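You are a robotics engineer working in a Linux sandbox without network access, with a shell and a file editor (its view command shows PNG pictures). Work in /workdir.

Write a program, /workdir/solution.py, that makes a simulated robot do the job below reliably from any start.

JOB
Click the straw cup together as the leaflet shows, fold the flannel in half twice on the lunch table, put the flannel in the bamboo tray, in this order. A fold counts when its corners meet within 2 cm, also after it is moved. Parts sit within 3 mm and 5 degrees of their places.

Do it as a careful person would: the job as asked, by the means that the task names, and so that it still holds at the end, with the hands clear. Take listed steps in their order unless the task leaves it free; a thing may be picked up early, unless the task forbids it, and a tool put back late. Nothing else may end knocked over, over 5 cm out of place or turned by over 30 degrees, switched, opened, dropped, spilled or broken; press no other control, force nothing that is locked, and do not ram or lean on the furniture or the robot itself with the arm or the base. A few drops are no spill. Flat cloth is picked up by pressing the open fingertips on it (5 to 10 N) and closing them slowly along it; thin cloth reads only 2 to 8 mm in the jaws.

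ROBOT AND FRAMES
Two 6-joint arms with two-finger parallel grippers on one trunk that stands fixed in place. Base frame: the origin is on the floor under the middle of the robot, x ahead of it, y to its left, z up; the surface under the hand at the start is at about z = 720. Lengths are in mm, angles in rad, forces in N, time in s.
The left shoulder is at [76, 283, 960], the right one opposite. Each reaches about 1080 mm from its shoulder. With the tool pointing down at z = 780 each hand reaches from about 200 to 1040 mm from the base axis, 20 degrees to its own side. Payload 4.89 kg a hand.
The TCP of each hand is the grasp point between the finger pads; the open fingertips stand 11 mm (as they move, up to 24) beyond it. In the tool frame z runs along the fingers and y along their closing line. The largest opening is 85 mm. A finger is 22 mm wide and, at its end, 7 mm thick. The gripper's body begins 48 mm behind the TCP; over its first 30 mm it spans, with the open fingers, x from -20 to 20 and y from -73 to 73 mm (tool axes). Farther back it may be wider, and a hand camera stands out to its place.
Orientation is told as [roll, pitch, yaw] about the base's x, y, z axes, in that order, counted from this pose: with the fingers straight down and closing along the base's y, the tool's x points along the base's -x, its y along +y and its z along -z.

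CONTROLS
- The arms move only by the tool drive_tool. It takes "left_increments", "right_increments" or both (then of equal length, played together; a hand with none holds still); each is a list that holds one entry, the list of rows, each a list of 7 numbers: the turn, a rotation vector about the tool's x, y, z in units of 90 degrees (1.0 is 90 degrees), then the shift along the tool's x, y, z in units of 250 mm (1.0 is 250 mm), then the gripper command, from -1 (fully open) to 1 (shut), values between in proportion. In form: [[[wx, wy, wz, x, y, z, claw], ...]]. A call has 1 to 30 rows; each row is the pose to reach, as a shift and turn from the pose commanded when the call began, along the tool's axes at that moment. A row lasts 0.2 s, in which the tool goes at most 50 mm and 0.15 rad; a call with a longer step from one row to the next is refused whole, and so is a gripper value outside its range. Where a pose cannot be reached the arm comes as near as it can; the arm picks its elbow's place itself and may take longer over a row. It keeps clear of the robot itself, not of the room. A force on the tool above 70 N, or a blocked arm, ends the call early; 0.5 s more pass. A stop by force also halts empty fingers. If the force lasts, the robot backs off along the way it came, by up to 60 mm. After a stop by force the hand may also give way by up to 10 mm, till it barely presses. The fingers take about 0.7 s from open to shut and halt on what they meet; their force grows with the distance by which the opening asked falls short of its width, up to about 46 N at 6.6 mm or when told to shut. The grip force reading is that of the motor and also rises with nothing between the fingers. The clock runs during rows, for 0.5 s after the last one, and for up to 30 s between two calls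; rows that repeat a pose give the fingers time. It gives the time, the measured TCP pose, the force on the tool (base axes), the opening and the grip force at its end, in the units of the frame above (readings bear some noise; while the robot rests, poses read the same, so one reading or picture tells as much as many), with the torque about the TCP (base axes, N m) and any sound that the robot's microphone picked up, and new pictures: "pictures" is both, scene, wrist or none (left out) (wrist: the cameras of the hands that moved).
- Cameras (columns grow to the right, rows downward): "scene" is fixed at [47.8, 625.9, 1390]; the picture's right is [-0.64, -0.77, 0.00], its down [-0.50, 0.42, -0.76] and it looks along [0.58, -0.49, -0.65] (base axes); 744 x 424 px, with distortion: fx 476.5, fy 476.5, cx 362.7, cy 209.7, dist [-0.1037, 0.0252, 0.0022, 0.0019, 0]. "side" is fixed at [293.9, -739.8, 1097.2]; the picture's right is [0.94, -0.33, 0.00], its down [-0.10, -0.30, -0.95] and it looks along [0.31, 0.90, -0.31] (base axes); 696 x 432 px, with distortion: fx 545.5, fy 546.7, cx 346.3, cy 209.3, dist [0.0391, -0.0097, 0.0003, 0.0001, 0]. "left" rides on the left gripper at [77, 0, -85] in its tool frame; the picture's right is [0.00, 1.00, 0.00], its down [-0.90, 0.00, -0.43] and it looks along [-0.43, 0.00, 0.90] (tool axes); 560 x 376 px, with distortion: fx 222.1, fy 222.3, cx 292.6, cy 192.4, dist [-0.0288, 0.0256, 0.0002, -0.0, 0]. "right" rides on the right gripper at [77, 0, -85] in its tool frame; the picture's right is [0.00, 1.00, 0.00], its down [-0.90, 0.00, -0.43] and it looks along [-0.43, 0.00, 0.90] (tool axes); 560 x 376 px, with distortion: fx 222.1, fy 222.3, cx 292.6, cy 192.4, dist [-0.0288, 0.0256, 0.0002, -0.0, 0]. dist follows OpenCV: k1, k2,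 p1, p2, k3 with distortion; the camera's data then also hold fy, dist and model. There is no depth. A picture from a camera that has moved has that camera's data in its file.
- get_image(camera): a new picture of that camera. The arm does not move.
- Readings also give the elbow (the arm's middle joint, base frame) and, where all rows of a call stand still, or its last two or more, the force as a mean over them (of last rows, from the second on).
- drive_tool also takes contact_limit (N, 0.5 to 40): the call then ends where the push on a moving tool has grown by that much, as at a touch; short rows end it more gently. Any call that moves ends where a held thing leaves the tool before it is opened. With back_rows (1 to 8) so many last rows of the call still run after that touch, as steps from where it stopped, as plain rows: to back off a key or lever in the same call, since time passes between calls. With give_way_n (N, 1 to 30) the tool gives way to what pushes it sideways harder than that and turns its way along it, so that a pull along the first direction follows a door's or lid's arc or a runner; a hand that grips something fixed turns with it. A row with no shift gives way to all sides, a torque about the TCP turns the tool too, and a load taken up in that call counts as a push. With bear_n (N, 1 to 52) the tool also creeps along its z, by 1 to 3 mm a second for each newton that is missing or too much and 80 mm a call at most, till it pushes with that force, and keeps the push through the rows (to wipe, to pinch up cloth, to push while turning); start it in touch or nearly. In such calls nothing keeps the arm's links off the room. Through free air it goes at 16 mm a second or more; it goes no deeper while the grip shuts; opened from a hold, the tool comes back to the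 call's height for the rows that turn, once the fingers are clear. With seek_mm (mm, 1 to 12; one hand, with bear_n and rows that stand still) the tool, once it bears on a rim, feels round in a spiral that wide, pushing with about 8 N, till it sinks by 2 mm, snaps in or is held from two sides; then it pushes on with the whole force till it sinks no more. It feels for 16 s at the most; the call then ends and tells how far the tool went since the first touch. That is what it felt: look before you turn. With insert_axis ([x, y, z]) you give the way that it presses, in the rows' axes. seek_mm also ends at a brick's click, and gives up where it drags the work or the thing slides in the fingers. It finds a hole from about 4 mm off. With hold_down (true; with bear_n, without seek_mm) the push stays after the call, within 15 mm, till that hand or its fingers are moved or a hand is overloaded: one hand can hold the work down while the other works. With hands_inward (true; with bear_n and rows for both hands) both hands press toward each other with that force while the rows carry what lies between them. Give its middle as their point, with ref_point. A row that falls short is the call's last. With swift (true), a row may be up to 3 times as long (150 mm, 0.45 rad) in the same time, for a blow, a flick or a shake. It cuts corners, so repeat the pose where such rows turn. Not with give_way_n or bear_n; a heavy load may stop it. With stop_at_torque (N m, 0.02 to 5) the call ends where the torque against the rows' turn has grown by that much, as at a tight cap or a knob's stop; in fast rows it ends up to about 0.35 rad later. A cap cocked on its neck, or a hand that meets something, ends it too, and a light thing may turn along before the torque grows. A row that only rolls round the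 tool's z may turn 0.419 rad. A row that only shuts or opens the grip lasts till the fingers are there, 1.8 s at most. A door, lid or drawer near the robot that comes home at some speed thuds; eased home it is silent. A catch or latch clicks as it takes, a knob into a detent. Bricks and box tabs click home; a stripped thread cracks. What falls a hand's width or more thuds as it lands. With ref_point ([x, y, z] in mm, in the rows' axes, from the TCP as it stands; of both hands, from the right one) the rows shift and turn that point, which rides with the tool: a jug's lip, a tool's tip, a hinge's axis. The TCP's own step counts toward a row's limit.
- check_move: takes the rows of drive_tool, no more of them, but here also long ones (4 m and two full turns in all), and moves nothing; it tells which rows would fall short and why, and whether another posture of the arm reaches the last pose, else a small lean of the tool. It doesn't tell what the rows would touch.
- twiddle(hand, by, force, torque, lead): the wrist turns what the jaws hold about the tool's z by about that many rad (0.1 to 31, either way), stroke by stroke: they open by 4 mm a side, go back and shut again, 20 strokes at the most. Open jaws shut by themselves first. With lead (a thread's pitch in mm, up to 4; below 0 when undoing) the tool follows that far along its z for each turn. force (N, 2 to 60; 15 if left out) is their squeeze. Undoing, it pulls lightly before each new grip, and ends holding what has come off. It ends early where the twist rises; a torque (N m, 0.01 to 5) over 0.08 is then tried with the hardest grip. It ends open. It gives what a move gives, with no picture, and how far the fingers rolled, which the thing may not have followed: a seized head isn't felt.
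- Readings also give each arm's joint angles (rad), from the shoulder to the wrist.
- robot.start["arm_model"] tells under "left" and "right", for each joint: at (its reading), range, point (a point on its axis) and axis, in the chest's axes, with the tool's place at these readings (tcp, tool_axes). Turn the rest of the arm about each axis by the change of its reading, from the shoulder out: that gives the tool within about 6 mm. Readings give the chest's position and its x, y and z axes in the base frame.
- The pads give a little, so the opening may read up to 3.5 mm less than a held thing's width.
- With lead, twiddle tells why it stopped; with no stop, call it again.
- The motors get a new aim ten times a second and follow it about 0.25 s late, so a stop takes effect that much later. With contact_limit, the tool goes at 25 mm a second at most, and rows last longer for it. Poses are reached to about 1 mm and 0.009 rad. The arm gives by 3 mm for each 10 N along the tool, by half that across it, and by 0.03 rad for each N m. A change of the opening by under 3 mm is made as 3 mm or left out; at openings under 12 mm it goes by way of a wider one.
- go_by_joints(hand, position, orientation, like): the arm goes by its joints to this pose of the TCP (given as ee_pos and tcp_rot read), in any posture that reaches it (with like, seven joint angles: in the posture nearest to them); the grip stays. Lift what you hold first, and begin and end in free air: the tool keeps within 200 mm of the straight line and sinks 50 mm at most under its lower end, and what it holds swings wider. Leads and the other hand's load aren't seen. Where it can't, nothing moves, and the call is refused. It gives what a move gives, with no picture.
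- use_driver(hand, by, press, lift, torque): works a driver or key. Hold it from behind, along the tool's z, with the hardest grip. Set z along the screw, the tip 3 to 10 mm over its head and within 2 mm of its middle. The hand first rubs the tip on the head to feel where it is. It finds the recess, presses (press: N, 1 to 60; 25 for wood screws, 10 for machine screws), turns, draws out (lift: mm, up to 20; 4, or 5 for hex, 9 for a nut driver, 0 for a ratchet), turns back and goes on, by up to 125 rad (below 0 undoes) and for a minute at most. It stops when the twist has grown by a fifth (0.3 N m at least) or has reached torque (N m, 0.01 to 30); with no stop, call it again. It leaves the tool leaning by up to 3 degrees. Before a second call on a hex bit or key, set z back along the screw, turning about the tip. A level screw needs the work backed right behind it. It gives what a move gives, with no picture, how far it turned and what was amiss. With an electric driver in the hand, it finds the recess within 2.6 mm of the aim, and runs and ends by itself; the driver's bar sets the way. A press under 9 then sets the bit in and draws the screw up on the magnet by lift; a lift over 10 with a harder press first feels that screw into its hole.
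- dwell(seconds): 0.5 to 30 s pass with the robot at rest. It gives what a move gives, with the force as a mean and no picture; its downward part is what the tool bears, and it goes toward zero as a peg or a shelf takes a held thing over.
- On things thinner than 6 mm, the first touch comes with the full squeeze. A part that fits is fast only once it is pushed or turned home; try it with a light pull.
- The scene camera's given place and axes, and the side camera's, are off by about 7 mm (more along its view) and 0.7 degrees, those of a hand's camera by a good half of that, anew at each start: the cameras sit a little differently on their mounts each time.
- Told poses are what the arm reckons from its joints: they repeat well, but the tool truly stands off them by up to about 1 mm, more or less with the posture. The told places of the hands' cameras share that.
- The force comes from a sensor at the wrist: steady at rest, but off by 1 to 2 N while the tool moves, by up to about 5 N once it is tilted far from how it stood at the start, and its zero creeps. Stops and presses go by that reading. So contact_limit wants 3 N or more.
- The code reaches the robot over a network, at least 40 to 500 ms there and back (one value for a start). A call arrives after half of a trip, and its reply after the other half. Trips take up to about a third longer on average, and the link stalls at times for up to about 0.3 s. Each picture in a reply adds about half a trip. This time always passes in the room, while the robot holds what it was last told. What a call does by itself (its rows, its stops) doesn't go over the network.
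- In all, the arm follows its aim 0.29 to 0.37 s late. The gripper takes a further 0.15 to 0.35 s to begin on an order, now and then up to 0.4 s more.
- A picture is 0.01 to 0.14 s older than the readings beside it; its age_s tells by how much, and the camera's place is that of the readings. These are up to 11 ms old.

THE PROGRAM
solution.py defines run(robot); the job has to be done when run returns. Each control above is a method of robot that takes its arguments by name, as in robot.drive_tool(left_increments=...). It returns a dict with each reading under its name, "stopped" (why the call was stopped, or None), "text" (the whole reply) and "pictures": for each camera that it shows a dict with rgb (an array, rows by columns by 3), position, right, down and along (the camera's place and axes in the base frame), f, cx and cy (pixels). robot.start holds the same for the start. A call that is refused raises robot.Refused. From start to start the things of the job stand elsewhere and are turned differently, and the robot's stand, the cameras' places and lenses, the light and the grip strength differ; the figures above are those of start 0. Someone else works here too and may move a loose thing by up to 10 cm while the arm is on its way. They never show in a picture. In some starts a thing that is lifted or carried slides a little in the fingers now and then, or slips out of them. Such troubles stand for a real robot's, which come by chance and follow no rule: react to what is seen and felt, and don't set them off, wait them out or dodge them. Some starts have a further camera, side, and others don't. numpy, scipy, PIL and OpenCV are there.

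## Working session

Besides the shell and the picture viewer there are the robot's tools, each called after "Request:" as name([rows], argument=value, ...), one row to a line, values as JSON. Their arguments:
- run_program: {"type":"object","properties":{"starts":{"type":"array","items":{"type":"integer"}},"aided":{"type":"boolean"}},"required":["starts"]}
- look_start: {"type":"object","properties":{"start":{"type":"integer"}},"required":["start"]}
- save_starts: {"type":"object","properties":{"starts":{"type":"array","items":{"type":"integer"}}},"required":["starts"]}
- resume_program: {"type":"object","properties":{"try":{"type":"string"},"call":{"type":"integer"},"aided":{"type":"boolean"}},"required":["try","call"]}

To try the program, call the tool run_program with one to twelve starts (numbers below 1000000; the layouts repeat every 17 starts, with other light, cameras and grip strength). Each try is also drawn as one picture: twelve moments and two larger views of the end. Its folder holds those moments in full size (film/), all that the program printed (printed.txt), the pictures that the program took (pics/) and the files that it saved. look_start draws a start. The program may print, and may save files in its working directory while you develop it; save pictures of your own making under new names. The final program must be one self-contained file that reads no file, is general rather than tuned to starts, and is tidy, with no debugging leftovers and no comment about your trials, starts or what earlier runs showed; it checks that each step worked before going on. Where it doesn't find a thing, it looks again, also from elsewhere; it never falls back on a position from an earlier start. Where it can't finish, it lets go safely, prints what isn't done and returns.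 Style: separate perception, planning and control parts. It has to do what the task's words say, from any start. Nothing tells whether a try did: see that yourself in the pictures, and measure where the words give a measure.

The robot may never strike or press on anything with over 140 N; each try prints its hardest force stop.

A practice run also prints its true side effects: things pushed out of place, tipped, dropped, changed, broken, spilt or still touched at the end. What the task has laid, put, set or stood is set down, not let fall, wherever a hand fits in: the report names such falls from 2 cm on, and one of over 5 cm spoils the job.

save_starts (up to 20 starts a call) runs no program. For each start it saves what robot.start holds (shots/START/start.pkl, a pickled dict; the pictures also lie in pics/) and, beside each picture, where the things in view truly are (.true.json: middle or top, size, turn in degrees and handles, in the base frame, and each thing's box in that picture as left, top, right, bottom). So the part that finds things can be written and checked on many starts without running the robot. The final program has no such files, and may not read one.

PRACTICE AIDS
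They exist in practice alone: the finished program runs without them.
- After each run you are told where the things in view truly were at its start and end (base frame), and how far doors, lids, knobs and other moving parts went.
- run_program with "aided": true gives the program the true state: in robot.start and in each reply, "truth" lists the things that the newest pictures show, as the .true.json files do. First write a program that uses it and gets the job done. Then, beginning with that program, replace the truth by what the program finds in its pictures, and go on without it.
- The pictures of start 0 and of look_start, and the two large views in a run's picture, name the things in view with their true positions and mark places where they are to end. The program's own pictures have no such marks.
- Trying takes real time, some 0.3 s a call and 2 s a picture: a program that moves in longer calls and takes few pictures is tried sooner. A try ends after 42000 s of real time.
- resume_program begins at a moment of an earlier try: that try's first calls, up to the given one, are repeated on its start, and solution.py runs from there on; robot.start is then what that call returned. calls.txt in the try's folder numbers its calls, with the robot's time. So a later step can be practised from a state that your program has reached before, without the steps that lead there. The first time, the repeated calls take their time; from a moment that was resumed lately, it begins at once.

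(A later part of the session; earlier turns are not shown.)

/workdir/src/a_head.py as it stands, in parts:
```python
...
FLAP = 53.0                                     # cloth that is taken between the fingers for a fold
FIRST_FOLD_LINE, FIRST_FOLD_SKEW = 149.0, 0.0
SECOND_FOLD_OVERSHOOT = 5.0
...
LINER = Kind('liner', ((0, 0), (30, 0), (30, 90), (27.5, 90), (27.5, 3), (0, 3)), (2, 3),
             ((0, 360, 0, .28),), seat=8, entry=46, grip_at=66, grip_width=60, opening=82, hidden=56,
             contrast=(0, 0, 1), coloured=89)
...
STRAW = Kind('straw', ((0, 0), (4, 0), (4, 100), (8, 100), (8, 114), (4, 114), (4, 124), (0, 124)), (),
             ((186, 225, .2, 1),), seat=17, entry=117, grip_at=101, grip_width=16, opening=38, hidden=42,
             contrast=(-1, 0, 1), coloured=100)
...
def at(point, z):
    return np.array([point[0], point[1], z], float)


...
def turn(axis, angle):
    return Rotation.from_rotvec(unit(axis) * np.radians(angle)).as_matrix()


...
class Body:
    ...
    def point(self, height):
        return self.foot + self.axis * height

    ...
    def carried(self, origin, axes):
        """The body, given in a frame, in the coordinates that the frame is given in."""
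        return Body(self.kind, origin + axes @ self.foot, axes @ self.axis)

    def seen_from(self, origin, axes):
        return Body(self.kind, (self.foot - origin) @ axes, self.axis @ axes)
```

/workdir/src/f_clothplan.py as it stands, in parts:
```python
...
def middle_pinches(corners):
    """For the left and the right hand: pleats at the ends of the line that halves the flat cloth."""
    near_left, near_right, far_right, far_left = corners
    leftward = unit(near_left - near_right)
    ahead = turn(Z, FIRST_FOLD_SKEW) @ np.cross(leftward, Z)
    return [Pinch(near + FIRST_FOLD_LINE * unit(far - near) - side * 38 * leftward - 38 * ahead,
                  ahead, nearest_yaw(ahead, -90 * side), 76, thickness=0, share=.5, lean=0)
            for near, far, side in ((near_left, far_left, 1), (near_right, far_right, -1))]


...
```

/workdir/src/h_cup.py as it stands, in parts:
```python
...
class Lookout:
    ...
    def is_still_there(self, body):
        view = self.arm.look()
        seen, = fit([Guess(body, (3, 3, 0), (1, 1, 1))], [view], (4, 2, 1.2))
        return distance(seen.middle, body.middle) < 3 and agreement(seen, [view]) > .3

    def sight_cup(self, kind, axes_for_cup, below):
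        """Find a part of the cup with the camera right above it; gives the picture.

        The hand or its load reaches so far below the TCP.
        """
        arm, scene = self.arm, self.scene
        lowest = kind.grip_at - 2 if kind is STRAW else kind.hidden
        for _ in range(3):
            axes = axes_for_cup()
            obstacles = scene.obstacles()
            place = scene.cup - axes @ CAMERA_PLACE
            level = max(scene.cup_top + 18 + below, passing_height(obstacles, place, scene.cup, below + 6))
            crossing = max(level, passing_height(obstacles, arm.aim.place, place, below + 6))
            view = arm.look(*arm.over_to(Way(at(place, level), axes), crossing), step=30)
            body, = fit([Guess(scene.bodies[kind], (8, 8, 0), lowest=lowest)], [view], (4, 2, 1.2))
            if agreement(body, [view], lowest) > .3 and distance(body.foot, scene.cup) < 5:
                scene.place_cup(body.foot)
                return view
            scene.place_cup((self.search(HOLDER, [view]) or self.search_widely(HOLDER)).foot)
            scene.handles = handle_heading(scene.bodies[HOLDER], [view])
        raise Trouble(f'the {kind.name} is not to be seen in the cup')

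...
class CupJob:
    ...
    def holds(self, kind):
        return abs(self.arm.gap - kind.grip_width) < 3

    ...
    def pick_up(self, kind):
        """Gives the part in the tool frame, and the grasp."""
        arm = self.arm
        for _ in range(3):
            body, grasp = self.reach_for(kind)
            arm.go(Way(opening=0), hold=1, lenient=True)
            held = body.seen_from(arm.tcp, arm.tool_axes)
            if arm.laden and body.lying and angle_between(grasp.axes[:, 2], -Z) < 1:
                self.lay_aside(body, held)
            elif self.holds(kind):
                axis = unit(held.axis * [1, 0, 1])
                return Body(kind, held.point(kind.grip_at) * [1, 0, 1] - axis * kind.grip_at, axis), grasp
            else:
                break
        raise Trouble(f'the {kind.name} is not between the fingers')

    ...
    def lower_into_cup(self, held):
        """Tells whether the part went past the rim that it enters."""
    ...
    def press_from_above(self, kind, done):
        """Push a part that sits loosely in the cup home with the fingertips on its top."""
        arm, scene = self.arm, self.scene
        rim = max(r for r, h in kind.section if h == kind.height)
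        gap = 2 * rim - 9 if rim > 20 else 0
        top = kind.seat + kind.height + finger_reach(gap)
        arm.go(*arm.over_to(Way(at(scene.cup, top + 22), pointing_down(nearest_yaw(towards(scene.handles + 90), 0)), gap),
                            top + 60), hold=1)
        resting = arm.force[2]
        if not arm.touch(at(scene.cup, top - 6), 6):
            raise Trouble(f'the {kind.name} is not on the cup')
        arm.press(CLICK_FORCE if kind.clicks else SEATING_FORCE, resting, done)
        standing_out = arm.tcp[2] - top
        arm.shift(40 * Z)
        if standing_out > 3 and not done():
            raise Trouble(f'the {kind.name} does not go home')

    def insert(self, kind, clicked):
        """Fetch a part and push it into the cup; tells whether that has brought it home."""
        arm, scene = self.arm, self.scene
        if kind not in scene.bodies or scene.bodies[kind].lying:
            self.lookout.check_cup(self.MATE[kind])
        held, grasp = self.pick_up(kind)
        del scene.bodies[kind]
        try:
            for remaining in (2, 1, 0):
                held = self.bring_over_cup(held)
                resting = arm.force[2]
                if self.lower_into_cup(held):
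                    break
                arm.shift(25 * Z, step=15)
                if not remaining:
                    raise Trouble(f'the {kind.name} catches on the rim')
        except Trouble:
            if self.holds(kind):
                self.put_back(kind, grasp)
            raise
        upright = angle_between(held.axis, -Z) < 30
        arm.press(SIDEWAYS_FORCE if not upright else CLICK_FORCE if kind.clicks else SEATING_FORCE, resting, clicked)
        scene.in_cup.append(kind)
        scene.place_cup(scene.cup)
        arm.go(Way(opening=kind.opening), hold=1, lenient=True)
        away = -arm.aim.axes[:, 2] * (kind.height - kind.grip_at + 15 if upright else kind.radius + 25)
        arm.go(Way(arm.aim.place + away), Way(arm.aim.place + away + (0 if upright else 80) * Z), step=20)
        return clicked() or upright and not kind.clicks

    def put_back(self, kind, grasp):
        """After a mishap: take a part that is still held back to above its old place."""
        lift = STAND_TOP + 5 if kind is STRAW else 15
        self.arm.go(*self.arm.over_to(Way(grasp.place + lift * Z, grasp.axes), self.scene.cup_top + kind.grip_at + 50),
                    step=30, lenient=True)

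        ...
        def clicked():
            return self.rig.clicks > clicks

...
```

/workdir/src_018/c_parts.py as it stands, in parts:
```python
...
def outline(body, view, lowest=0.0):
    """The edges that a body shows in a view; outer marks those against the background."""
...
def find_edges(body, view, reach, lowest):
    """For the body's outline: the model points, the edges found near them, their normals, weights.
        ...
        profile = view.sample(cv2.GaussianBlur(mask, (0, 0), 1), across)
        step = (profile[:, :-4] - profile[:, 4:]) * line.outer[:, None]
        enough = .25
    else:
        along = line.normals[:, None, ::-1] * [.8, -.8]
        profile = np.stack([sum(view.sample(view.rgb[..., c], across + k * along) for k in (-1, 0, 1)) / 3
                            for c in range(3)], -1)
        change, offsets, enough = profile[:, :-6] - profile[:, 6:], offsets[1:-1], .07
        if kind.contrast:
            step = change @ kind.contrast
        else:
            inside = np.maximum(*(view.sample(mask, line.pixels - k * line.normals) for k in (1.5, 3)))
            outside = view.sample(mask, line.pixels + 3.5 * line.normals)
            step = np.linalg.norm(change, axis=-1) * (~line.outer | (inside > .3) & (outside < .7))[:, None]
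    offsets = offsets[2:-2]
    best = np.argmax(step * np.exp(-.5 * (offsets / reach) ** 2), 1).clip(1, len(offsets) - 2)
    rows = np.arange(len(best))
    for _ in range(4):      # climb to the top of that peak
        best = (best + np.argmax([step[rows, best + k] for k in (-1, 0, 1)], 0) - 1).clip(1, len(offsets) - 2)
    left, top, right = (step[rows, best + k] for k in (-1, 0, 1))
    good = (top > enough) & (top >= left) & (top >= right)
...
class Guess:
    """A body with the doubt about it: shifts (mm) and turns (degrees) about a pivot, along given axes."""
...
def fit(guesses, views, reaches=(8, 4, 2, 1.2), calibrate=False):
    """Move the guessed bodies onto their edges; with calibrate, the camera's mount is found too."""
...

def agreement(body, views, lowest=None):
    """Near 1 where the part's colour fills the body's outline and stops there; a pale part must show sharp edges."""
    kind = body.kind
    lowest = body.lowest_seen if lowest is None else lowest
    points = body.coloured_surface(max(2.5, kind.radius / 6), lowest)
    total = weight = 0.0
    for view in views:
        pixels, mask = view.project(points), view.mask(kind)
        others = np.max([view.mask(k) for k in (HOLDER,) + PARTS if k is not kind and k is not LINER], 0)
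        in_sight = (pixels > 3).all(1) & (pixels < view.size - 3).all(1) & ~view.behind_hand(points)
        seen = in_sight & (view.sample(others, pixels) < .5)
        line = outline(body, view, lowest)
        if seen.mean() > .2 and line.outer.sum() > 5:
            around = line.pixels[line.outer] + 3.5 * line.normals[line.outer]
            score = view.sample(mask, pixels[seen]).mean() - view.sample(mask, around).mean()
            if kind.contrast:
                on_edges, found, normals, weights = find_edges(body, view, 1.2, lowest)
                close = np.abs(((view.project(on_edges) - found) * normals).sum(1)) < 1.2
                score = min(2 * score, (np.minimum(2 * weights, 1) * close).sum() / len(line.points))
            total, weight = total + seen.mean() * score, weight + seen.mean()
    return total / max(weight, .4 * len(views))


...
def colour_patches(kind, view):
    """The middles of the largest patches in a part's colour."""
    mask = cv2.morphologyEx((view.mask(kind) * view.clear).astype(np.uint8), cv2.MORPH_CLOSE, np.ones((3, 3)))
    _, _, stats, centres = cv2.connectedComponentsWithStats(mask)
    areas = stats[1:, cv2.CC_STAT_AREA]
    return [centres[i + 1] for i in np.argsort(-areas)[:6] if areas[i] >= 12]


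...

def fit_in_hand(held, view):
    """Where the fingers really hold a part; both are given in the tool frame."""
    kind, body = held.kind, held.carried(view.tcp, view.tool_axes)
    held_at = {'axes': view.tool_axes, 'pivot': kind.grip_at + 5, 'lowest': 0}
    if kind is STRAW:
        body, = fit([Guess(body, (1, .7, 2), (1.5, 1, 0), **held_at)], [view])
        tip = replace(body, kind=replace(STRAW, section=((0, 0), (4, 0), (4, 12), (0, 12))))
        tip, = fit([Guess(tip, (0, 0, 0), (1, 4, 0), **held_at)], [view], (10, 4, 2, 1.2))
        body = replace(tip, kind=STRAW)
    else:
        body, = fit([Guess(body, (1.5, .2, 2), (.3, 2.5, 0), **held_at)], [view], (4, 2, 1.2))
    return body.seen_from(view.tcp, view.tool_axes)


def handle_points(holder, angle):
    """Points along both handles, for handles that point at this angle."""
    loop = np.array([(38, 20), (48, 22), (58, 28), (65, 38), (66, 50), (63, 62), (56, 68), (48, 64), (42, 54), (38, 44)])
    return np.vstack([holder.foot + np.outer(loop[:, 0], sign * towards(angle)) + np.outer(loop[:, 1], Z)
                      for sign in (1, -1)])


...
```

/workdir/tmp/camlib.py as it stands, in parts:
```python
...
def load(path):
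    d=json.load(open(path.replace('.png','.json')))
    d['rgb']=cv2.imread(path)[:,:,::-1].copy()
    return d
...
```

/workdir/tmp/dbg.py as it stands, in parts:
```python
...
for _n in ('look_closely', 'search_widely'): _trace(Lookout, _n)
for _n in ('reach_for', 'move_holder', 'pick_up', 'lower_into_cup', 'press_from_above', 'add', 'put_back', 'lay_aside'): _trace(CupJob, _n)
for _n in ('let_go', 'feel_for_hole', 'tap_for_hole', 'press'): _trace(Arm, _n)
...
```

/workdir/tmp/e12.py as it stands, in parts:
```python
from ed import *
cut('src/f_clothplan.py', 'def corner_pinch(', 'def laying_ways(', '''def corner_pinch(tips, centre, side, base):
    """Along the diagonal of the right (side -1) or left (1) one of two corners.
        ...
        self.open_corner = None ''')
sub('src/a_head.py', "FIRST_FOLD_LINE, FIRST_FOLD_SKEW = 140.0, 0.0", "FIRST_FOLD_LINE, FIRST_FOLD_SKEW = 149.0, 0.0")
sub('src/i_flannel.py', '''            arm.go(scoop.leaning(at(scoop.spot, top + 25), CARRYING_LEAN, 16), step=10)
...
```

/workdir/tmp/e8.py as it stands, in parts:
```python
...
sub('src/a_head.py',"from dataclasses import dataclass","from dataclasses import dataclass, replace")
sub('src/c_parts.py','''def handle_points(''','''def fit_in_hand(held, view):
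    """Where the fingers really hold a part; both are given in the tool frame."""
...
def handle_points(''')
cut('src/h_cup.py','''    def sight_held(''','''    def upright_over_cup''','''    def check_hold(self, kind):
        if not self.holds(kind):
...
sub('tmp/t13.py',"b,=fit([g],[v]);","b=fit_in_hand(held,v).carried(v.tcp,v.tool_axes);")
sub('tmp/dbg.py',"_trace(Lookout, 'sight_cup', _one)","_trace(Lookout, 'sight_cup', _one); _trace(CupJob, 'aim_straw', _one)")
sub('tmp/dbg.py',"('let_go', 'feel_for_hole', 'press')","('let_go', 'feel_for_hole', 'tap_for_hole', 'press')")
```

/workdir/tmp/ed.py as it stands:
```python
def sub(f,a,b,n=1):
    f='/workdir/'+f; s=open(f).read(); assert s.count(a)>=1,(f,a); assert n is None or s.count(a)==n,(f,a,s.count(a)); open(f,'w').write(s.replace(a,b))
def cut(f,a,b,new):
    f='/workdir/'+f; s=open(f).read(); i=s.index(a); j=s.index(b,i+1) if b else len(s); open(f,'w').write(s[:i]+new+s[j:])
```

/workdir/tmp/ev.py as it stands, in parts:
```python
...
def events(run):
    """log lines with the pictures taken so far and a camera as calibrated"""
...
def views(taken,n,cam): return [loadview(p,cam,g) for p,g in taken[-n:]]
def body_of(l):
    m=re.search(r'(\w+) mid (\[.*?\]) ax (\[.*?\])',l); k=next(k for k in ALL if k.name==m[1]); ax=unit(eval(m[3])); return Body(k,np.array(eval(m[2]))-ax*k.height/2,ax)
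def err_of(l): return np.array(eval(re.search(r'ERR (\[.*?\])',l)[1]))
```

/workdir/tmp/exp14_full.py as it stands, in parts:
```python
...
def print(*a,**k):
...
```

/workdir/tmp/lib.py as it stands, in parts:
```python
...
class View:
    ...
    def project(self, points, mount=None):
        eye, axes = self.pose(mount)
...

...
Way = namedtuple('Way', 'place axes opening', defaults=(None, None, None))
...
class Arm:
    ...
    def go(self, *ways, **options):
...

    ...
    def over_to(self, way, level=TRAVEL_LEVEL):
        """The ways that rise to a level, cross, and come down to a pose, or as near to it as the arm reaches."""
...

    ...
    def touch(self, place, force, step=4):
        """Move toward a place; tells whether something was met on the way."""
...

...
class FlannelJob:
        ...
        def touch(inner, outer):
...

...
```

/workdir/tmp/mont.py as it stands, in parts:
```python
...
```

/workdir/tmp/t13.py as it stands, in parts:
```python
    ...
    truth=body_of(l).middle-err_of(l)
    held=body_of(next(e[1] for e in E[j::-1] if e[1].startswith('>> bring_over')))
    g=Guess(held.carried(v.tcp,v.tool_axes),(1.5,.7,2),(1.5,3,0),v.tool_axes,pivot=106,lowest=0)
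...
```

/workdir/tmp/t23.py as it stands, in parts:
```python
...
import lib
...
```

View /workdir/tmp/o.png

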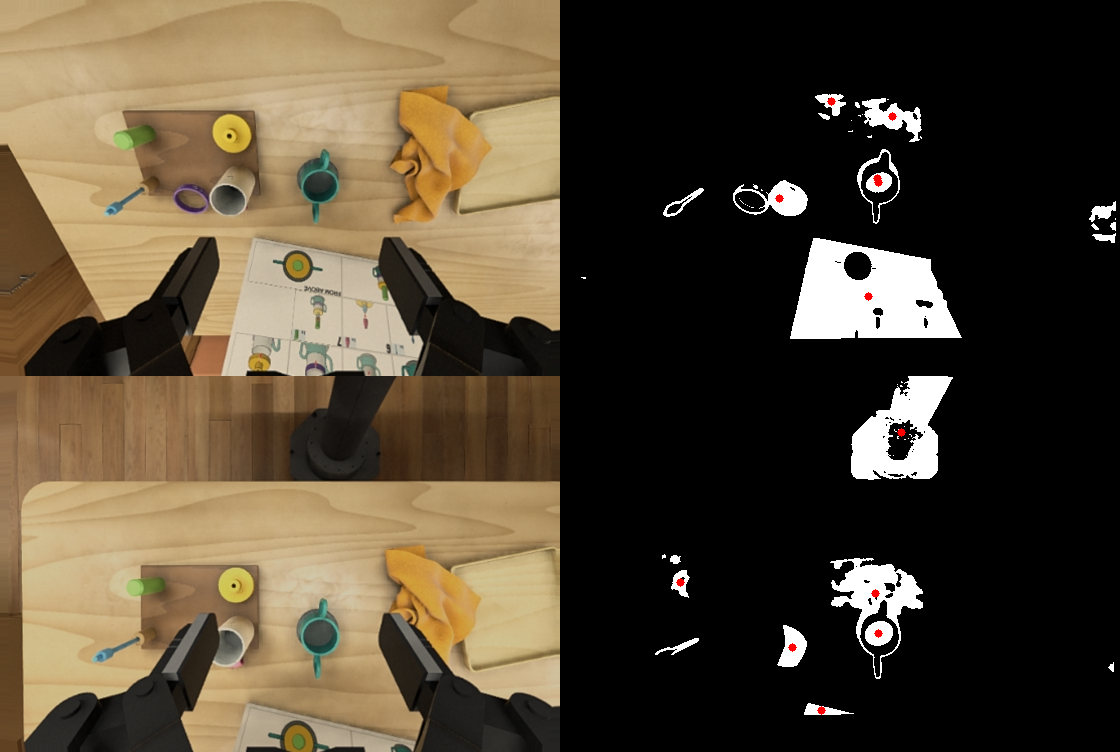

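```bash
cd /workdir/tmp && cat > e13.py <<'P'
from ed import *
import re
s=open('/workdir/src/a_head.py').read(); s=re.sub(r'\(\(0, 360, 0, [.0-9]*\),\), seat=8','((0, 360, 0, .27),), seat=8',s); open('/workdir/src/a_head.py','w').write(s)
sub('src/a_head.py','FIRST_FOLD_LINE, FIRST_FOLD_SKEW = 149.0, 0.0','FIRST_FOLD_LINE = 151.0')
sub('src/f_clothplan.py','ahead = turn(Z, FIRST_FOLD_SKEW) @ np.cross(leftward, Z)','ahead = np.cross(leftward, Z)')
sub('src/c_parts.py','''    mask = cv2.morphologyEx((view.mask(kind) * view.clear).astype(np.uint8), cv2.MORPH_CLOSE, np.ones((3, 3)))
''','''    mask = (view.mask(kind) * view.clear).astype(np.uint8)
    if kind is LINER:       # the fringes of the other parts are as pale as it is
        mask = cv2.morphologyEx(mask, cv2.MORPH_OPEN, np.ones((5, 5)))
    mask = cv2.morphologyEx(mask, cv2.MORPH_CLOSE, np.ones((3, 3)))
''')
sub('src/c_parts.py','''            if kind.contrast:
                on_edges, found, normals, weights = find_edges(body, view, 1.2, lowest)
                close = np.abs(((view.project(on_edges) - found) * normals).sum(1)) < 1.2
                score = min(2 * score, (np.minimum(2 * weights, 1) * close).sum() / len(line.points))
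''','''            if kind.contrast:
                score = min(2 * score, sharpness(body, view, lowest))
''')
sub('src/c_parts.py','''def agreement(body, views''','''def sharpness(body, view, lowest):
    """The share of the body's outline that lies on edges in the picture."""
    points, found, normals, weights = find_edges(body, view, 1.2, lowest)
    close = np.abs(((view.project(points) - found) * normals).sum(1)) < 1.2
    return (np.minimum(2 * weights, 1) * close).sum() / max(len(outline(body, view, lowest).points), 1)


def agreement(body, views''')
cut('src/c_parts.py','def fit_in_hand','def handle_points','''def fit_in_hand(held, view):
    """Where the fingers really hold a part, which may have slid down in them; both are given in the tool frame."""
    kind, expected = held.kind, held.carried(view.tcp, view.tool_axes)
    held_at = {'axes': view.tool_axes, 'pivot': kind.grip_at + 5, 'lowest': 0}
    doubt = ((1, .7, 2), (1.5, 1, 0)) if kind is STRAW else ((1.5, .2, 2), (.3, 2.5, 0))
    reaches = (8, 4, 2, 1.2) if kind is STRAW else (4, 2, 1.2)
    bodies = [fit([Guess(replace(expected, foot=expected.point(-slide)), *doubt, **held_at)], [view], reaches)[0]
              for slide in (0, 4, 8, 12)]
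    body = bodies[np.argmax([sharpness(b, view, 0) + .1 * (b is bodies[0]) for b in bodies])]
    if kind is STRAW:
        tip = replace(body, kind=replace(STRAW, section=((0, 0), (4, 0), (4, 12), (0, 12))))
        tip, = fit([Guess(tip, (0, 0, 0), (1, 4, 0), **held_at)], [view], (10, 4, 2, 1.2))
        body = replace(tip, kind=STRAW)
    return body.seen_from(view.tcp, view.tool_axes)


''')
sub('src/h_cup.py','agreement(seen, [view]) > .3','agreement(seen, [view]) > .2')
sub('src/h_cup.py','agreement(body, [view], lowest) > .3','agreement(body, [view], lowest) > .22')
sub('src/h_cup.py','arm.touch(at(scene.cup, top - 6), 6)','arm.touch(at(scene.cup, top - 15), 6)')
sub('src/h_cup.py','if self.lower_into_cup(held):','if self.lower_into_cup(held) or clicked():')
sub('src/h_cup.py','''            if self.holds(kind):
                self.put_back(kind, grasp)''','''            if arm.laden:
                self.take_back(kind, grasp)''')
cut('src/h_cup.py','    def put_back','    def add','''    def take_back(self, kind, grasp):
        """After a mishap: bring a part that is still held above its old place, where it can be set down."""
        level = self.scene.cup_top + kind.grip_at + 50
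        self.arm.go(*self.arm.over_to(Way(at(grasp.place, level), grasp.axes), level), step=30, lenient=True)

''')
sub('tmp/dbg.py',"'put_back'","'take_back'")
P
python3 e13.py && cat > t20.py <<'P'
from ev import *
for run in sys.argv[1:]:
    E,cam=events(run); out=[]
    for j,(i,l,t) in enumerate(E):
        if not l.startswith('   HELD') or 'ERR' not in l: continue
        k=next(jj for jj in range(j,0,-1) if E[jj][1].startswith(('>> bring_over','>> aim_straw')))
        if 'aim' in E[k][1]: continue
        held=body_of(E[k][1]); V=views(t,1,cam)[0]; truth=body_of(l).middle-err_of(l); kind=held.kind; o=[]
        for s in (0,-5,-9):
            b=held.carried(V.tcp,V.tool_axes); b=replace(b,foot=b.foot-s*b.axis)
            f=fit_in_hand(b.seen_from(V.tcp,V.tool_axes),V).carried(V.tcp,V.tool_axes); e=f.middle-truth
            o.append(f'{e[2]:.0f}')
        out.append(kind.name[:2]+' '+'/'.join(o))
    print(run[9:],' | '.join(out),flush=True)
P
python3 t20.py 018_start{18,19,20,23,24,25,27,28,29}; python3 t11.py liner 4 018_start22 018_start27;  python3 t23.py 021_start58 021_start61 020_start44
```

```text
18 li 0/2/2 | ba 0/0/0 | li 0/-0/-0 | st -2/-2/-2 | mo -1/-1/-1 | co -1/-1/-1
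19 li 1/3/3 | ba 0/0/0 | li -1/-1/-1 | st -1/-3/-2 | mo -1/-2/-2 | co -1/-0/-0
20 li 1/3/1 | ba 1/1/1 | li -0/-0/-0 | st -2/-2/-2 | mo -1/-0/-0 | co -1/-1/-1
23 li 1/2/1 | ba 1/1/1 | li 0/0/15
24 li 2/4/2 | ba 1/1/1 | li -0/-0/-0 | st -1/-1/-1 | mo -0/3/0 | co -1/-1/-1
25 li 2/3/3 | ba 1/1/1 | li -0/-1/-1 | st -1/-3/-2 | mo -1/-3/-3 | mo -1/-0/-0 | co -1/-1/-1
27 li 2/2/2 | li 2/5/10
28 li 1/3/2 | ba 0/0/0 | li -1/-1/-1 | st -1/-2/-2 | mo -1/-0/-0 | co -1/-2/-2
29 li 1/2/1 | ba 1/1/1 | li -0/-0/-0 | st -2/-2/-2 | mo -1/-0/-0 | co -2/-2/-2
start22 281lin1:3/-2 t1/0 0.94 | 283lin1:2/-0 t0/0 0.95 | 287lin1:2/0 t2/0 0.96 | 302lin3:2/1 t1/0 0.82 | 349lin3:2/1 t0/0 0.87 | 396lin3:2/0 t1/0 0.88 | 439lin3:48/1 t0/0 0.98
start27 6lin2:2/2 t11/12 0.79 | 20lin3:12/-10 t8/12 0.56 | 27lin3:12/-10 t8/12 0.56 | 75lin2:1/2 t12/12 0.80 | 105lin3:1/2 t91/90 0.87 | 133lin2:1/1 t90/90 0.88
021_start58 1 0.96, 1 0.98 | 1 0.96, 1 0.98 | 1 0.96, 1 0.98
021_start61 9 0.41, 0 0.79 | 16L 0.40, 0 0.79 | 16L 0.42, 0 0.79
020_start44 15L 0.55, 1 0.78 | 16L 0.58, 1 0.78 | 16L 0.58, 1 0.78
```

```bash
cd /workdir && python3 tmp/fs2.py 021 | cut -c1-260
```

```text
021_start145 9LINE:149,SKEW:2.5 
   spread: (0.38 t55) (0.42 t50) f4/-0 g3.6 f4/0 g4.8 (1.0 t10 [294,297,294,296]r7) 
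   fold_o: f5/5 f4/4 g7.2 g9,11 s10,10 t25 [301,150,304,147]r9 
   fold_a: f8/1 g7.2 MAX 19 [[8,10],[-1,11],[-6,-3]] z[3,8,14,22] t36 [156,146,144,150]r6 
   put_in: f15/-0 g10.3 MAX 13 [[4,9],[-2,13],[-5,0]] z[8,11,16,29] t34 [164,151,151,149]r11 f19/4 g11.5 MAX 14 [[-1,12],[-3,14],[-5,0]] z[8,8,16,34] t62 [155,126,134,173]r43
021_start51 0LINE:147,SKEW:0 
   spread: (0.38 t55) (0.4 t50) f4/-0 g4.8 f4/-0 g6.4 (0.99 t12 [294,295,293,299]r11) 
   fold_o: f4/4 f5/5 g7.1 g-14,4 s17,30 t36 [311,152,298,127]r14 
   fold_a: f7/-0 g6.9 MAX 23 [[-13,19],[-12,4],[-15,9]] z[3,8,15,24] t36 [156,160,153,150]r13 
   put_in: f14/-1 g9.2 MAX 18 [[-8,16],[-4,3],[-4,7]] z[8,8,19,24] t43 [158,153,149,162]r12
021_start52 1LINE:151,SKEW:0 
   spread: (0.38 t55) (0.38 t50) f4/-0 g3.5 f4/-1 g5.9 (0.99 t11 [295,297,295,296]r8) 
   fold_o: f4/4 f4/4 g6.8 g12,12 s7,7 t25 [297,150,304,146]r6 
   fold_a: f7/-1 g8.4 MAX 18 [[11,7],[6,11],[-1,-6]] z[3,8,20,21] t41 [151,141,142,140]r6 
   put_in: f14/-1 g11.1 MAX 16 [[15,6],[12,8],[11,-8]] z[8,8,15,27] t42 [144,146,144,152]r11
021_start54 3LINE:149,SKEW:2.5 
   spread: (0.38 t55) (0.4 t50) f3/-1 g4.8 f4/-1 g7.6 (1.0 t12 [297,297,294,296]r9) 
   fold_o: f4/4 f3/3 g7.2 g15,14 s10,8 t29 [304,143,305,115]r16 !! not lie on each other 
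   spread: (0.5 t29) f6/-1 g4.4 f7/-1 g3.6 (0.68 t28) !!nnel does not lie flat 
   spread: (0.68 t28) (0.66 t29) f7/-1 g4.8 f6/-1 g5.5 (0.82 t45 [378,234,262,293]r47) !!nnel does not lie flat 
   spread: (0.82 t45 [380,240,258,290]r47) !!!! CAP
021_start55 4LINE:147,SKEW:0 
   spread: (0.38 t55) (0.42 t51) f4/-0 g3.6 f4/-0 g6.0 (0.99 t14 [295,298,294,297]r10) 
   fold_o: f5/5 f4/4 g6.9 g18,14 s26,12 t34 [306,136,301,129]r11 
   fold_a: f7/-0 g7.2 MAX 32 [[22,24],[14,27],[0,16]] z[2,14,20,26] t69 [162,147,151,124]r11 
   put_in: f15/-0 g9.3 MAX 21 [[5,10],[1,14],[-15,4]] z[8,13,18,31] t66 [143,159,135,164]r13
021_start56 5LINE:151,SKEW:0 
   spread: (0.36 t55) (0.4 t52) f4/-0 g3.6 f4/-0 g5.6 (1.0 t10 [293,296,295,300]r8) 
   fold_o: f4/4 f4/4 g7.2 g12,14 s7,8 t27 [298,151,303,143]r8 
   fold_a: f7/-0 g6.8 MAX 18 [[12,7],[5,10],[-2,-5]] z[3,8,13,20] t53 [154,147,144,142]r6 
   put_in: f14/-1 g11.2 MAX 16 [[16,2],[13,4],[10,-11]] z[10,8,16,30] t50 [150,156,143,153]r8
021_start57 6LINE:149,SKEW:2.5 
   spread: (0.37 t55) (0.37 t49) f4/-0 g3.5 f3/-0 g6.1 (0.99 t12 [293,295,296,299]r7) 
   fold_o: f4/4 f4/4 g7.2 g-3,10 s15,15 t22 [312,150,300,147]r15 
   fold_a: f7/-0 g6.7 MAX 17 [[-2,16],[-2,10],[-15,8]] z[3,8,14,22] t37 [149,141,140,138]r7 
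   put_in: f13/-1 g9.3 MAX 22 [[-2,22],[9,14],[1,17]] z[8,8,12,29] t40 [145,140,147,149]r11
021_start58 7LINE:147,SKEW:0 
   spread: (0.34 t56) (0.36 t48) f10/-0 g4.5 f4/-0 g6.0 (0.91 t24 [302,295,243,294]r18) !!nnel does not lie flat 
   spread: (0.91 t24 [306,299,247,298]r16) f4/-0 g4.8 f5/-0 g4.5 (1.0 t10 [295,296,297,296]r6) 
   fold_o: f5/5 f4/4 g6.5 g-1,19 s19,19 t25 [315,144,293,145]r20 
   fold_a: f8/-0 g5.2 MAX 45 [[-2,19],[7,-5],[-17,33]] z[9,3,12,3] t48 [169,159,157,128]r22 
   put_in: f14/-1 g7.5 MAX 49 [[3,17],[8,-7],[-18,35]] z[15,8,15,8] t54 [164,159,150,170]r21
021_start59 8LINE:151,SKEW:0 
   spread: (0.38 t55) (0.4 t51) f5/-1 g3.5 f4/-0 g6.5 (1.0 t12 [293,299,298,297]r10) 
   fold_o: f4/4 f4/4 g6.8 g8,10 s3,1 t24 [297,151,303,147]r6 
   fold_a: f8/-0 g8.8 MAX 20 [[8,3],[-1,9],[-4,-11]] z[3,8,20,22] t35 [149,150,140,145]r8 
   put_in: f14/-1 g10.8 MAX 18 [[13,6],[12,8],[13,-11]] z[8,8,15,27] t40 [146,145,146,151]r12
021_start61 10LINE:147,SKEW:0 
   spread: (0.37 t55) (0.39 t53) f4/-0 g5.5 f4/-0 g7.3 (0.99 t13 [294,295,299,293]r10) 
   fold_o: f5/5 f4/4 g7.7 g12,13 s7,8 t29 [299,134,297,128]r15 
   fold_a: f8/-0 g7.3 MAX 23 [[12,6],[4,9],[-6,-8]] z[3,7,16,21] t48 [150,147,138,148]r7 
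   put_in: f13/-1 g12.1 MAX 16 [[5,3],[1,4],[-4,-11]] z[8,12,18,30] t41 [149,149,144,146]r6
021_start63 12LINE:151,SKEW:0 
   spread: (0.37 t55) (0.43 t52) f4/-0 g4.0 f4/-0 g5.9 (0.99 t11 [294,295,299,295]r11) 
   fold_o: f4/4 f5/5 g6.8 g14,14 s6,7 t26 [299,150,305,144]r6 
   fold_a: f8/-1 g11.2 MAX 21 [[14,5],[6,9],[-2,-7]] z[3,7,16,23] t55 [151,147,142,136]r6 
   put_in: f13/-1 g8.8 MAX 22 [[19,10],[16,14],[6,0]] z[8,8,16,28] t50 [164,154,141,138]r12 f18/4 g10.3 MAX 29 [[25,15],[19,17],[12,4]] z[8,8,13,27] t45 [163,147,151,143]r17
021_start66 15LINE:149,SKEW:2.5 
   spread: (0.36 t55) (0.4 t52) f4/-0 g3.5 f4/-1 g7.0 (1.0 t14 [294,298,295,295]r8) 
   fold_o: f4/4 f5/5 g6.4 g20,4 s-1,25 t35 [297,127,295,134]r40 
   fold_a: f7/-0 g6.7 MAX 26 [[20,-1],[16,-3],[20,-17]] z[3,3,11,17] t47 [144,157,152,149]r15 
   put_in: f13/-1 g11.5 MAX 30 [[17,-3],[19,-1],[25,-16]] z[8,8,15,23] t40 [148,152,159,154]r12
```

```bash
cd /workdir && python3 tmp/fs2.py 018 2>&1 | grep -v spread | cut -c1-200; python3 tmp/fs2.py 020 2>&1 | grep -v "spread" | cut -c1-200
```

```text
018_start17  
   fold_o: g10,-2 s33,9 t18 [304,144,297,147]r8 
   fold_a: MAX 31 [[14,28],[13,28],[16,14]] z[2,14,35,32] t39 [157,153,148,127]r6 
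   put_in: MAX 22 [[-8,10],[0,11],[2,-10]] z[8,14,21,28] t43 [148,151,152,163]r5
018_start18  
   fold_o: g-15,0 s20,16 t34 [310,128,302,147]r18 
   fold_a: MAX 23 [[-15,18],[-6,17],[-3,12]] z[3,8,13,21] t34 [162,152,143,146]r8 
   put_in: MAX 23 [[-17,16],[-7,12],[-3,7]] z[9,11,11,18] t36 [156,151,156,163]r15
018_start19  
   fold_o: g1,-1 s8,6 t17 [302,143,298,147]r6 
   fold_a: MAX 19 [[-1,8],[-2,13],[3,-5]] z[3,10,24,21] t33 [151,141,138,144]r7 
   put_in: MAX 243 [[122,208],[130,205],[153,162]] z[3,10,9,32] t64 [212,184,200,165]r45 MAX 273 [[173,177],[195,191],[218,142]] z[20,17,21,21] t59 [257,137,214,181]r57 !!ome to lie in the tray 
   put_in: MAX 251 [[251,7],[248,-8],[66,-31]] z[34,9,12,46] t61 [183,165,239,99]r52 MAX 223 [[221,28],[218,10],[6,6]] z[18,12,17,55] t59 [162,271,106,279]r60 !!ot between the fingers !!ot between the
018_start20  
   fold_o: g4,0 s39,15 t35 [306,130,301,133]r12 
   fold_a: MAX 38 [[8,35],[13,36],[13,26]] z[2,11,17,31] t37 [160,147,142,144]r6 
   put_in: MAX 19 [[-8,17],[1,17],[1,6]] z[8,12,18,28] t37 [149,150,146,161]r5
018_start21  
018_start22  
   fold_o: g-2,1 s11,8 t17 [305,145,298,145]r6 
   fold_a: MAX 17 [[-3,11],[-6,15],[-3,0]] z[3,7,18,22] t37 [166,154,146,154]r9 
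   put_in: MAX 221 [[160,150],[163,149],[168,125]] z[17,8,18,31] t64 [180,183,145,223]r38 !!ot between the fingers !!ot between the fingers 
   put_in: !!ot between the fingers !!ot between the fingers
018_start23  
   fold_o: g-8,-2 s12,13 t35 [304,133,303,126]r8 
   fold_a: MAX 19 [[-6,13],[-13,14],[-11,-1]] z[3,8,14,26] t52 [150,124,141,133]r9 
   put_in: MAX 18 [[-3,16],[-6,15],[-2,-2]] z[8,8,15,29] t51 [116,149,150,157]r14
018_start24  
   fold_o: g38,39 s8,10 t30 [305,128,298,131]r10 
   fold_a: MAX 39 [[39,4],[38,8],[32,-12]] z[3,3,9,44] t54 [153,128,139,135]r7 
   put_in: MAX 25 [[-7,12],[-5,17],[-4,-7]] z[8,9,19,44] t55 [140,142,151,151]r14
018_start25  
018_start27  
   fold_o: g-14,1 s17,13 t34 [307,128,302,135]r16 
   fold_a: MAX 21 [[-13,16],[-10,17],[-11,4]] z[3,8,14,25] t58 [158,128,143,129]r7 
   put_in: MAX 21 [[-12,14],[-13,17],[-10,2]] z[11,8,14,26] t49 [161,128,154,156]r11
018_start28  
   fold_o: g24,-1 s55,17 t35 [303,127,308,130]r10 
   fold_a: MAX 60 [[28,53],[26,50],[26,41]] z[3,3,10,24] t54 [160,132,151,152]r15 
   put_in: MAX 31 [[-16,22],[-20,24],[-18,13]] z[8,8,14,24] t51 [166,125,157,178]r20 MAX 32 [[-17,22],[-21,25],[-6,14]] z[8,8,14,24] t52 [166,128,156,176]r13
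018_start29  
   fold_o: g-7,0 s12,9 t16 [304,147,297,145]r8 
   fold_a: MAX 13 [[-7,11],[-7,9],[-5,-2]] z[3,8,15,23] t35 [155,149,144,146]r5 
   put_in: MAX 15 [[1,14],[4,14],[2,2]] z[8,9,19,29] t34 [168,147,151,150]r7
020_start26 9LINE:140,SKEW:0,FLAP:52 
   fold_o: f5/5 f5/5 g5.6 g-21,1 s16,12 t21 [308,144,298,146]r19 
   fold_a: f7/-0 g7.1 MAX 25 [[-19,16],[-6,17],[-5,6]] z[3,8,11,18] t38 [161,149,144,146]r8 
   put_in: f14/-1 g8.8 MAX 22 [[-18,13],[-3,16],[0,8]] z[8,13,11,22] t38 [163,154,157,144]r11
020_start34 0LINE:140,SKEW:0,FLAP:52 
   fold_o: f4/4 f4/4 g6.3 g-19,5 s18,32 t23 [311,144,296,145]r19 
   fold_a: f6/-0 g7.0 MAX 26 [[-19,18],[-3,2],[-4,4]] z[3,8,10,16] t41 [155,158,135,146]r13 
   put_in: f13/-1 g10.0 MAX 28 [[-15,14],[5,-5],[6,-1]] z[8,11,11,16] t50 [154,136,158,160]r19
020_start36 2LINE:135,SKEW:0,FLAP:52 
   fold_o: f4/4 f4/4 g7.1 g-56,-27 s18,17 t22 [292,158,304,169]r12 !! not lie on each other 
020_start37 3LINE:140,SKEW:6,FLAP:44 
   fold_o: f4/4 f4/4 g6.0 g22,-10 s52,29 t27 [310,147,296,143]r11 
   fold_a: f7/-0 g6.8 MAX 57 [[28,50],[20,35],[28,31]] z[3,10,20,41] t42 [158,163,147,155]r9 
   put_in: f14/-1 g9.5 MAX 192 [[68,180],[69,156],[81,152]] z[10,8,14,23] t47 [163,133,155,201]r17 f28/11 !!ot between the fingers 
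   put_in: f28/14 !!ot between the fingers
020_start38 4LINE:140,SKEW:-6,FLAP:44 
   fold_o: f5/5 f5/5 g6.3 g-29,-10 s-1,45 t34 [296,141,294,167]r11 
   fold_a: f11/0 g5.0 MAX 60 [[-29,-3],[-6,-58],[13,-40]] z[3,10,10,5] t35 [156,161,142,128]r25 
   put_in: f15/-1 g9.2 MAX 62 [[-22,1],[-6,-59],[21,-33]] z[8,13,25,10] t40 [158,140,147,160]r11
020_start39 5LINE:140,SKEW:0,FLAP:52 
   fold_o: f5/5 f4/4 g5.6 g-17,-5 s21,8 t21 [299,144,299,144]r12 
   fold_a: f7/-0 g6.8 MAX 24 [[-15,19],[-13,19],[-6,4]] z[4,7,13,20] t37 [160,151,143,153]r12 
   put_in: f13/-1 g10.4 MAX 20 [[-11,16],[-9,16],[2,1]] z[8,8,14,22] t45 [156,150,157,165]r18
020_start40 6LINE:135,SKEW:0,FLAP:52 
   fold_o: f3/3 f4/4 g7.1 g-28,-26 s3,3 t25 [297,156,301,160]r10 
   fold_a: f6/-2 g9.9 MAX 33 [[-26,6],[-33,3],[-7,-9]] z[3,9,27,13] t43 [146,164,154,154]r14 
   put_in: f18/-2 g9.7 MAX 30 [[-24,6],[-28,6],[-5,-13]] z[8,13,27,14] t46 [160,155,158,153]r14
020_start41 7LINE:140,SKEW:6,FLAP:44 
   fold_o: f4/4 f5/5 g6.8 g-14,13 s27,32 t22 [322,147,299,140]r15 
   fold_a: f7/1 g6.8 MAX 31 [[-13,28],[0,6],[-10,11]] z[3,4,12,28] t40 [159,159,148,142]r14 
   put_in: f14/-1 g8.7 MAX 26 [[-12,21],[4,1],[-6,8]] z[8,8,16,31] t44 [159,152,148,156]r15
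020_start42 8LINE:140,SKEW:-6,FLAP:44 
   fold_o: f4/4 f4/4 g6.5 g5,27 s3,40 t41 [301,126,291,150]r11 
   fold_a: f7/-0 g6.5 MAX 27 [[4,2],[10,-24],[18,-20]] z[3,16,19,71] t71 [144,120,141,162]r11 !! not lie on each other 
020_start44 10LINE:135,SKEW:0,FLAP:52 
   fold_o: f4/4 f5/5 g7.2 g-29,-18 s12,19 t24 [303,143,300,165]r14 
   fold_a: f7/-1 g6.8 MAX 31 [[-28,12],[-22,13],[-1,0]] z[6,8,14,15] t46 [158,155,148,151]r15 
   put_in: f14/-1 g10.1 MAX 36 [[-35,10],[-18,11],[-3,-4]] z[8,13,10,13] t42 [161,157,150,144]r15
020_start46 12LINE:140,SKEW:6,FLAP:44 
   fold_o: f4/4 f4/4 g7.3 g-6,10 s25,20 t24 [319,156,300,135]r21 
   fold_a: f7/-0 g6.6 MAX 28 [[-4,28],[-7,8],[-17,7]] z[3,4,13,21] t41 [160,151,159,135]r14 
   put_in: f17/-1 g10.1 MAX 128 [[-33,123],[-30,101],[-35,101]] z[8,8,14,22] t45 [222,171,137,128]r30 f27/14 !!ot between the fingers 
   put_in: f28/13 !!ot between the fingers
020_start49 15LINE:140,SKEW:-6,FLAP:44 
   fold_o: f4/4 f3/3 g6.4 g-18,-20 s-5,16 t40 [292,150,297,150]r8 
   fold_a: f7/-0 g9.6 MAX 42 [[-18,-4],[-32,4],[2,-21]] z[3,10,15,10] t54 [159,158,148,149]r11 
   put_in: f14/-1 g9.6 MAX 38 [[-9,-3],[-14,14],[12,-14]] z[8,14,20,8] t38 [168,162,162,151]r20
```

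```bash
cd /workdir && ls runs/021_start52/pics runs/021_start52/film | tr '\n' ' '; cd runs/021_start52/pics; python3 ../../../tmp/mont.py /workdir/tmp/o.png 3 560 $(ls *.png | grep -v '^000' | tail -9); grep -n "flannel" -i ../printed.txt | head -3; python3 - <<'P'
import json,glob
f=sorted(glob.glob('/workdir/shots/*/pics/*scene*.true.json'))[:1]
for t in json.load(open(f[0])):
    if 'flannel' in t['name'] or 'bamboo' in t['name']: print(t)
P
```

```text
runs/021_start52/film: 00_0s.png 01_21s.png 02_54s.png 03_72s.png 04_86s.png 05_106s.png 06_121s.png 07_148s.png 08_167s.png 09_200s.png 10_225s.png 11_255s.png  runs/021_start52/pics: 000_left.json 000_left.png 000_right.json 000_right.png 000_scene.json 000_scene.png 000_side.json 000_side.png 002_right.json 002_right.png 003_right.json 003_right.png 008_right.json 008_right.png 010_right.json 010_right.png 011_right.json 011_right.png 013_right.json 013_right.png 015_right.json 015_right.png 016_right.json 016_right.png 020_right.json 020_right.png 027_right.json 027_right.png 029_right.json 029_right.png 030_right.json 030_right.png 033_left.json 033_left.png 040_left.json 040_left.png 041_left.json 041_left.png 068_right.json 068_right.png 082_right.json 082_right.png 096_left.json 096_left.png 097_left.json 097_left.png 098_left.json 098_left.png 108_left.json 108_left.png 111_left.json 111_left.png 113_left.json 113_left.png Traceback (most recent call last):
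  File "<stdin>", line 4, in <module>
TypeError: string indices must be integers, not 'str'
```

View /workdir/tmp/o.png

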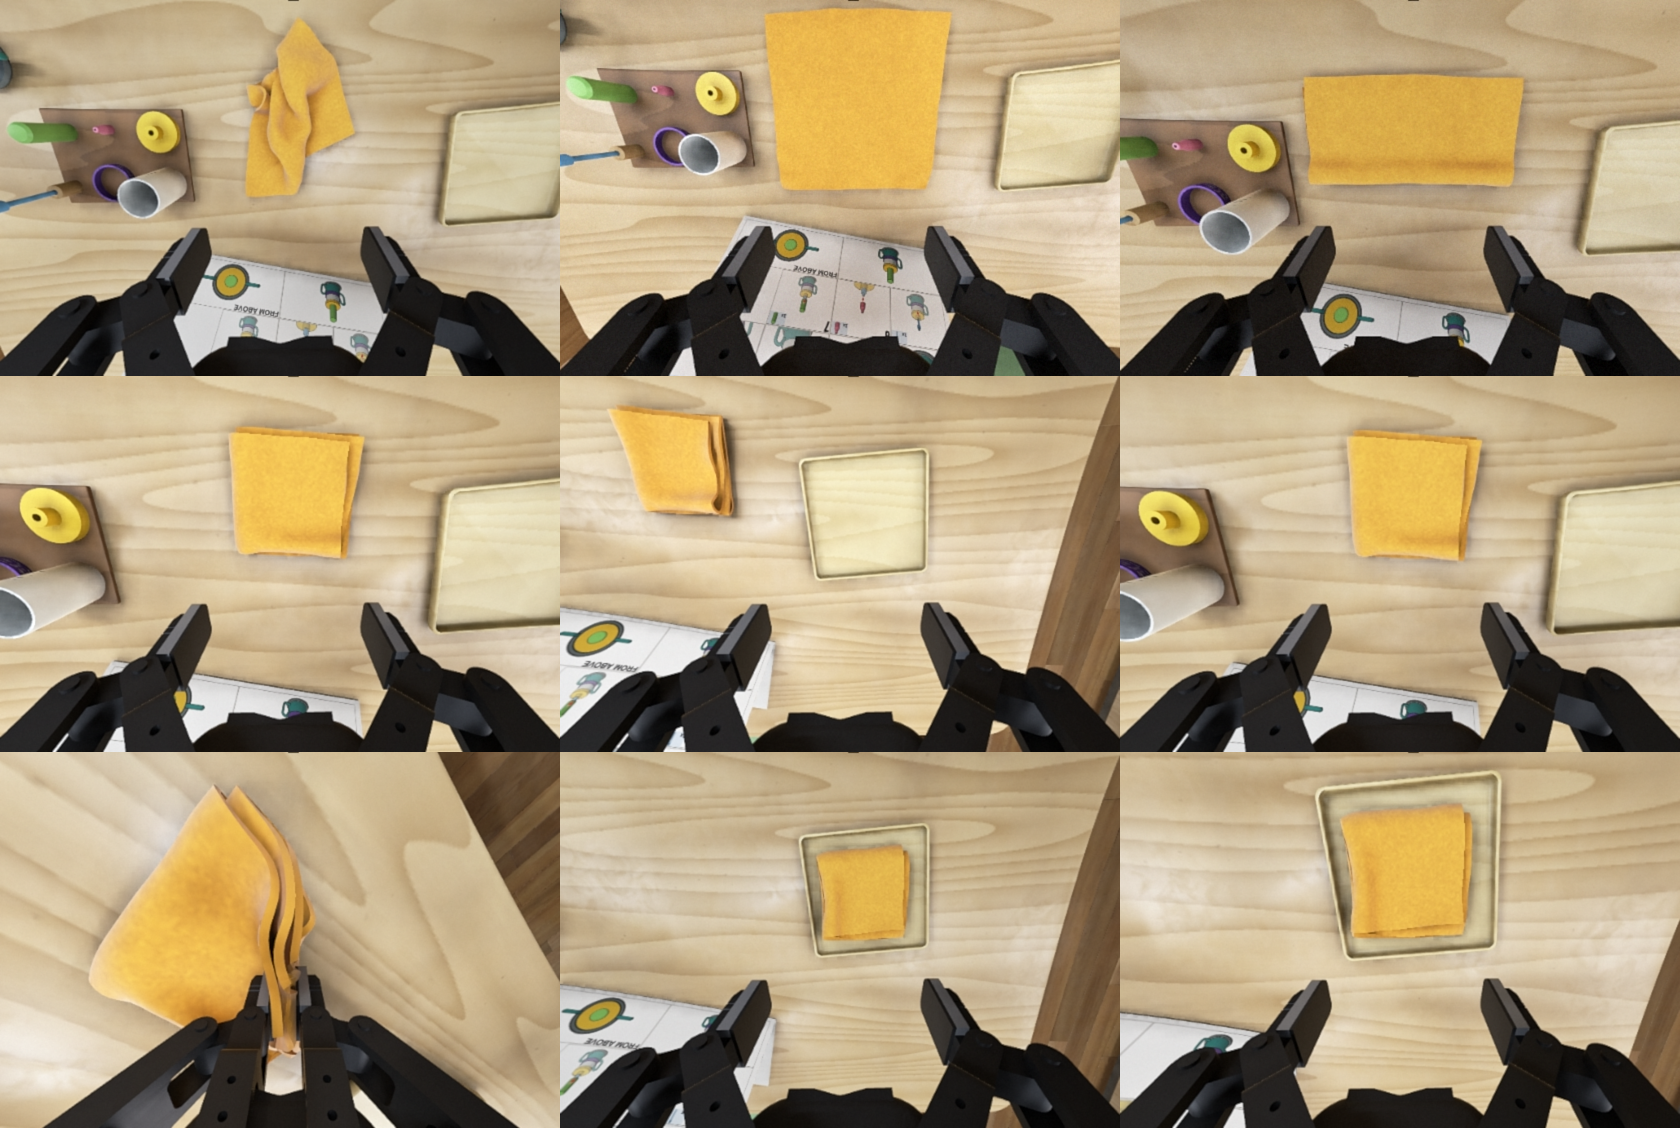

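```bash
cd /workdir && ls -lt --time-style=+%H:%M . tmp | awk '{print $6,$7}' | grep -v "png\|^ *$" | tr '\n' ';' | cut -c1-2500; echo; for b in 004 005 006 008 009 010 011 012 013 014 016 019; do d=$(ls -d runs/${b}_start* | head -1); echo "$b $(ls $d | tr '\n' ' ')"; done; cat NOTES* notes* 2>/dev/null | head -60
```

```text
19:25 lib.py;19:24 t20.py;19:24 dbg.py;19:24 e13.py;19:23 t24.py;19:21 b.txt;19:21 a.txt;19:19 t23.py;19:19 t22.py;19:18 t21.py;18:13 var.py;18:13 e12.py;18:11 fs2.py;16:17 e11.py;16:17 nocup.py;16:17 e10.py;16:11 fsum.sh;14:34 mock.py;14:34 e9.py;14:32 t16.py;14:28 t15.py;14:28 t14.py;14:27 sum.sh;08:08 t13.py;08:08 e8.py;08:08 e7.py;08:06 o2.txt;08:06 o1.txt;08:05 e6.py;08:05 src_before_e6;08:04 t12.py;08:00 t9.py;07:53 t11.py;07:53 cases.py;07:53 e5.py;07:52 t10.py;07:51 ev.py;05:02 e4.py;05:02 t8.py;05:01 drop.py;05:01 e3.py;05:01 e2.py;05:01 e1.py;04:56 t7.py;04:22 ed.py;04:21 t6.py;04:20 cuponly.py;04:20 build.py;04:15 t5.py;04:14 t4.py;04:14 t3.py;04:10 exp14_full.py;04:03 t2.py;04:02 t1.py;04:02 plib.py;03:59 col.py;03:29 exp14.py;02:55 exp13.py;02:55 explib.py;02:21 exp7.py;02:21 exp12.py;01:50 exp11.py;01:49 an11.py;01:15 exp10.py;00:25 exp9.py;00:21 logtool.py;23:49 exp8.py;22:38 pinchview.py;21:16 geo.py;21:16 camlib.py;21:02 mont.py;19:24 tmp;19:23 src;18:17 runs;18:13 solution.py;14:34 src_018;18:54 shots;18:06 pics;18:06 start0;

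004 calls.txt film film.png pics printed.txt solution.py 
005 calls.txt film film.png log.txt pics printed.txt solution.py 
006 calls.txt film film.png log.txt pics printed.txt solution.py 
008 calls.txt film film.png log.txt pics printed.txt solution.py 
009 calls.txt film film.png log.txt pics printed.txt solution.py 
010 calls.txt film film.png log.txt pics printed.txt solution.py 
011 calls.txt film film.png log.txt pics printed.txt solution.py 
012 calls.txt film film.png log.txt pics printed.txt solution.py 
013 calls.txt film film.png log.txt pics printed.txt solution.py 
014 calls.txt film film.png log.txt pics printed.txt solution.py 
016 calls.txt film film.png log.txt pics printed.txt solution.py 
019 calls.txt film film.png log.txt pics printed.txt solution.py 
```

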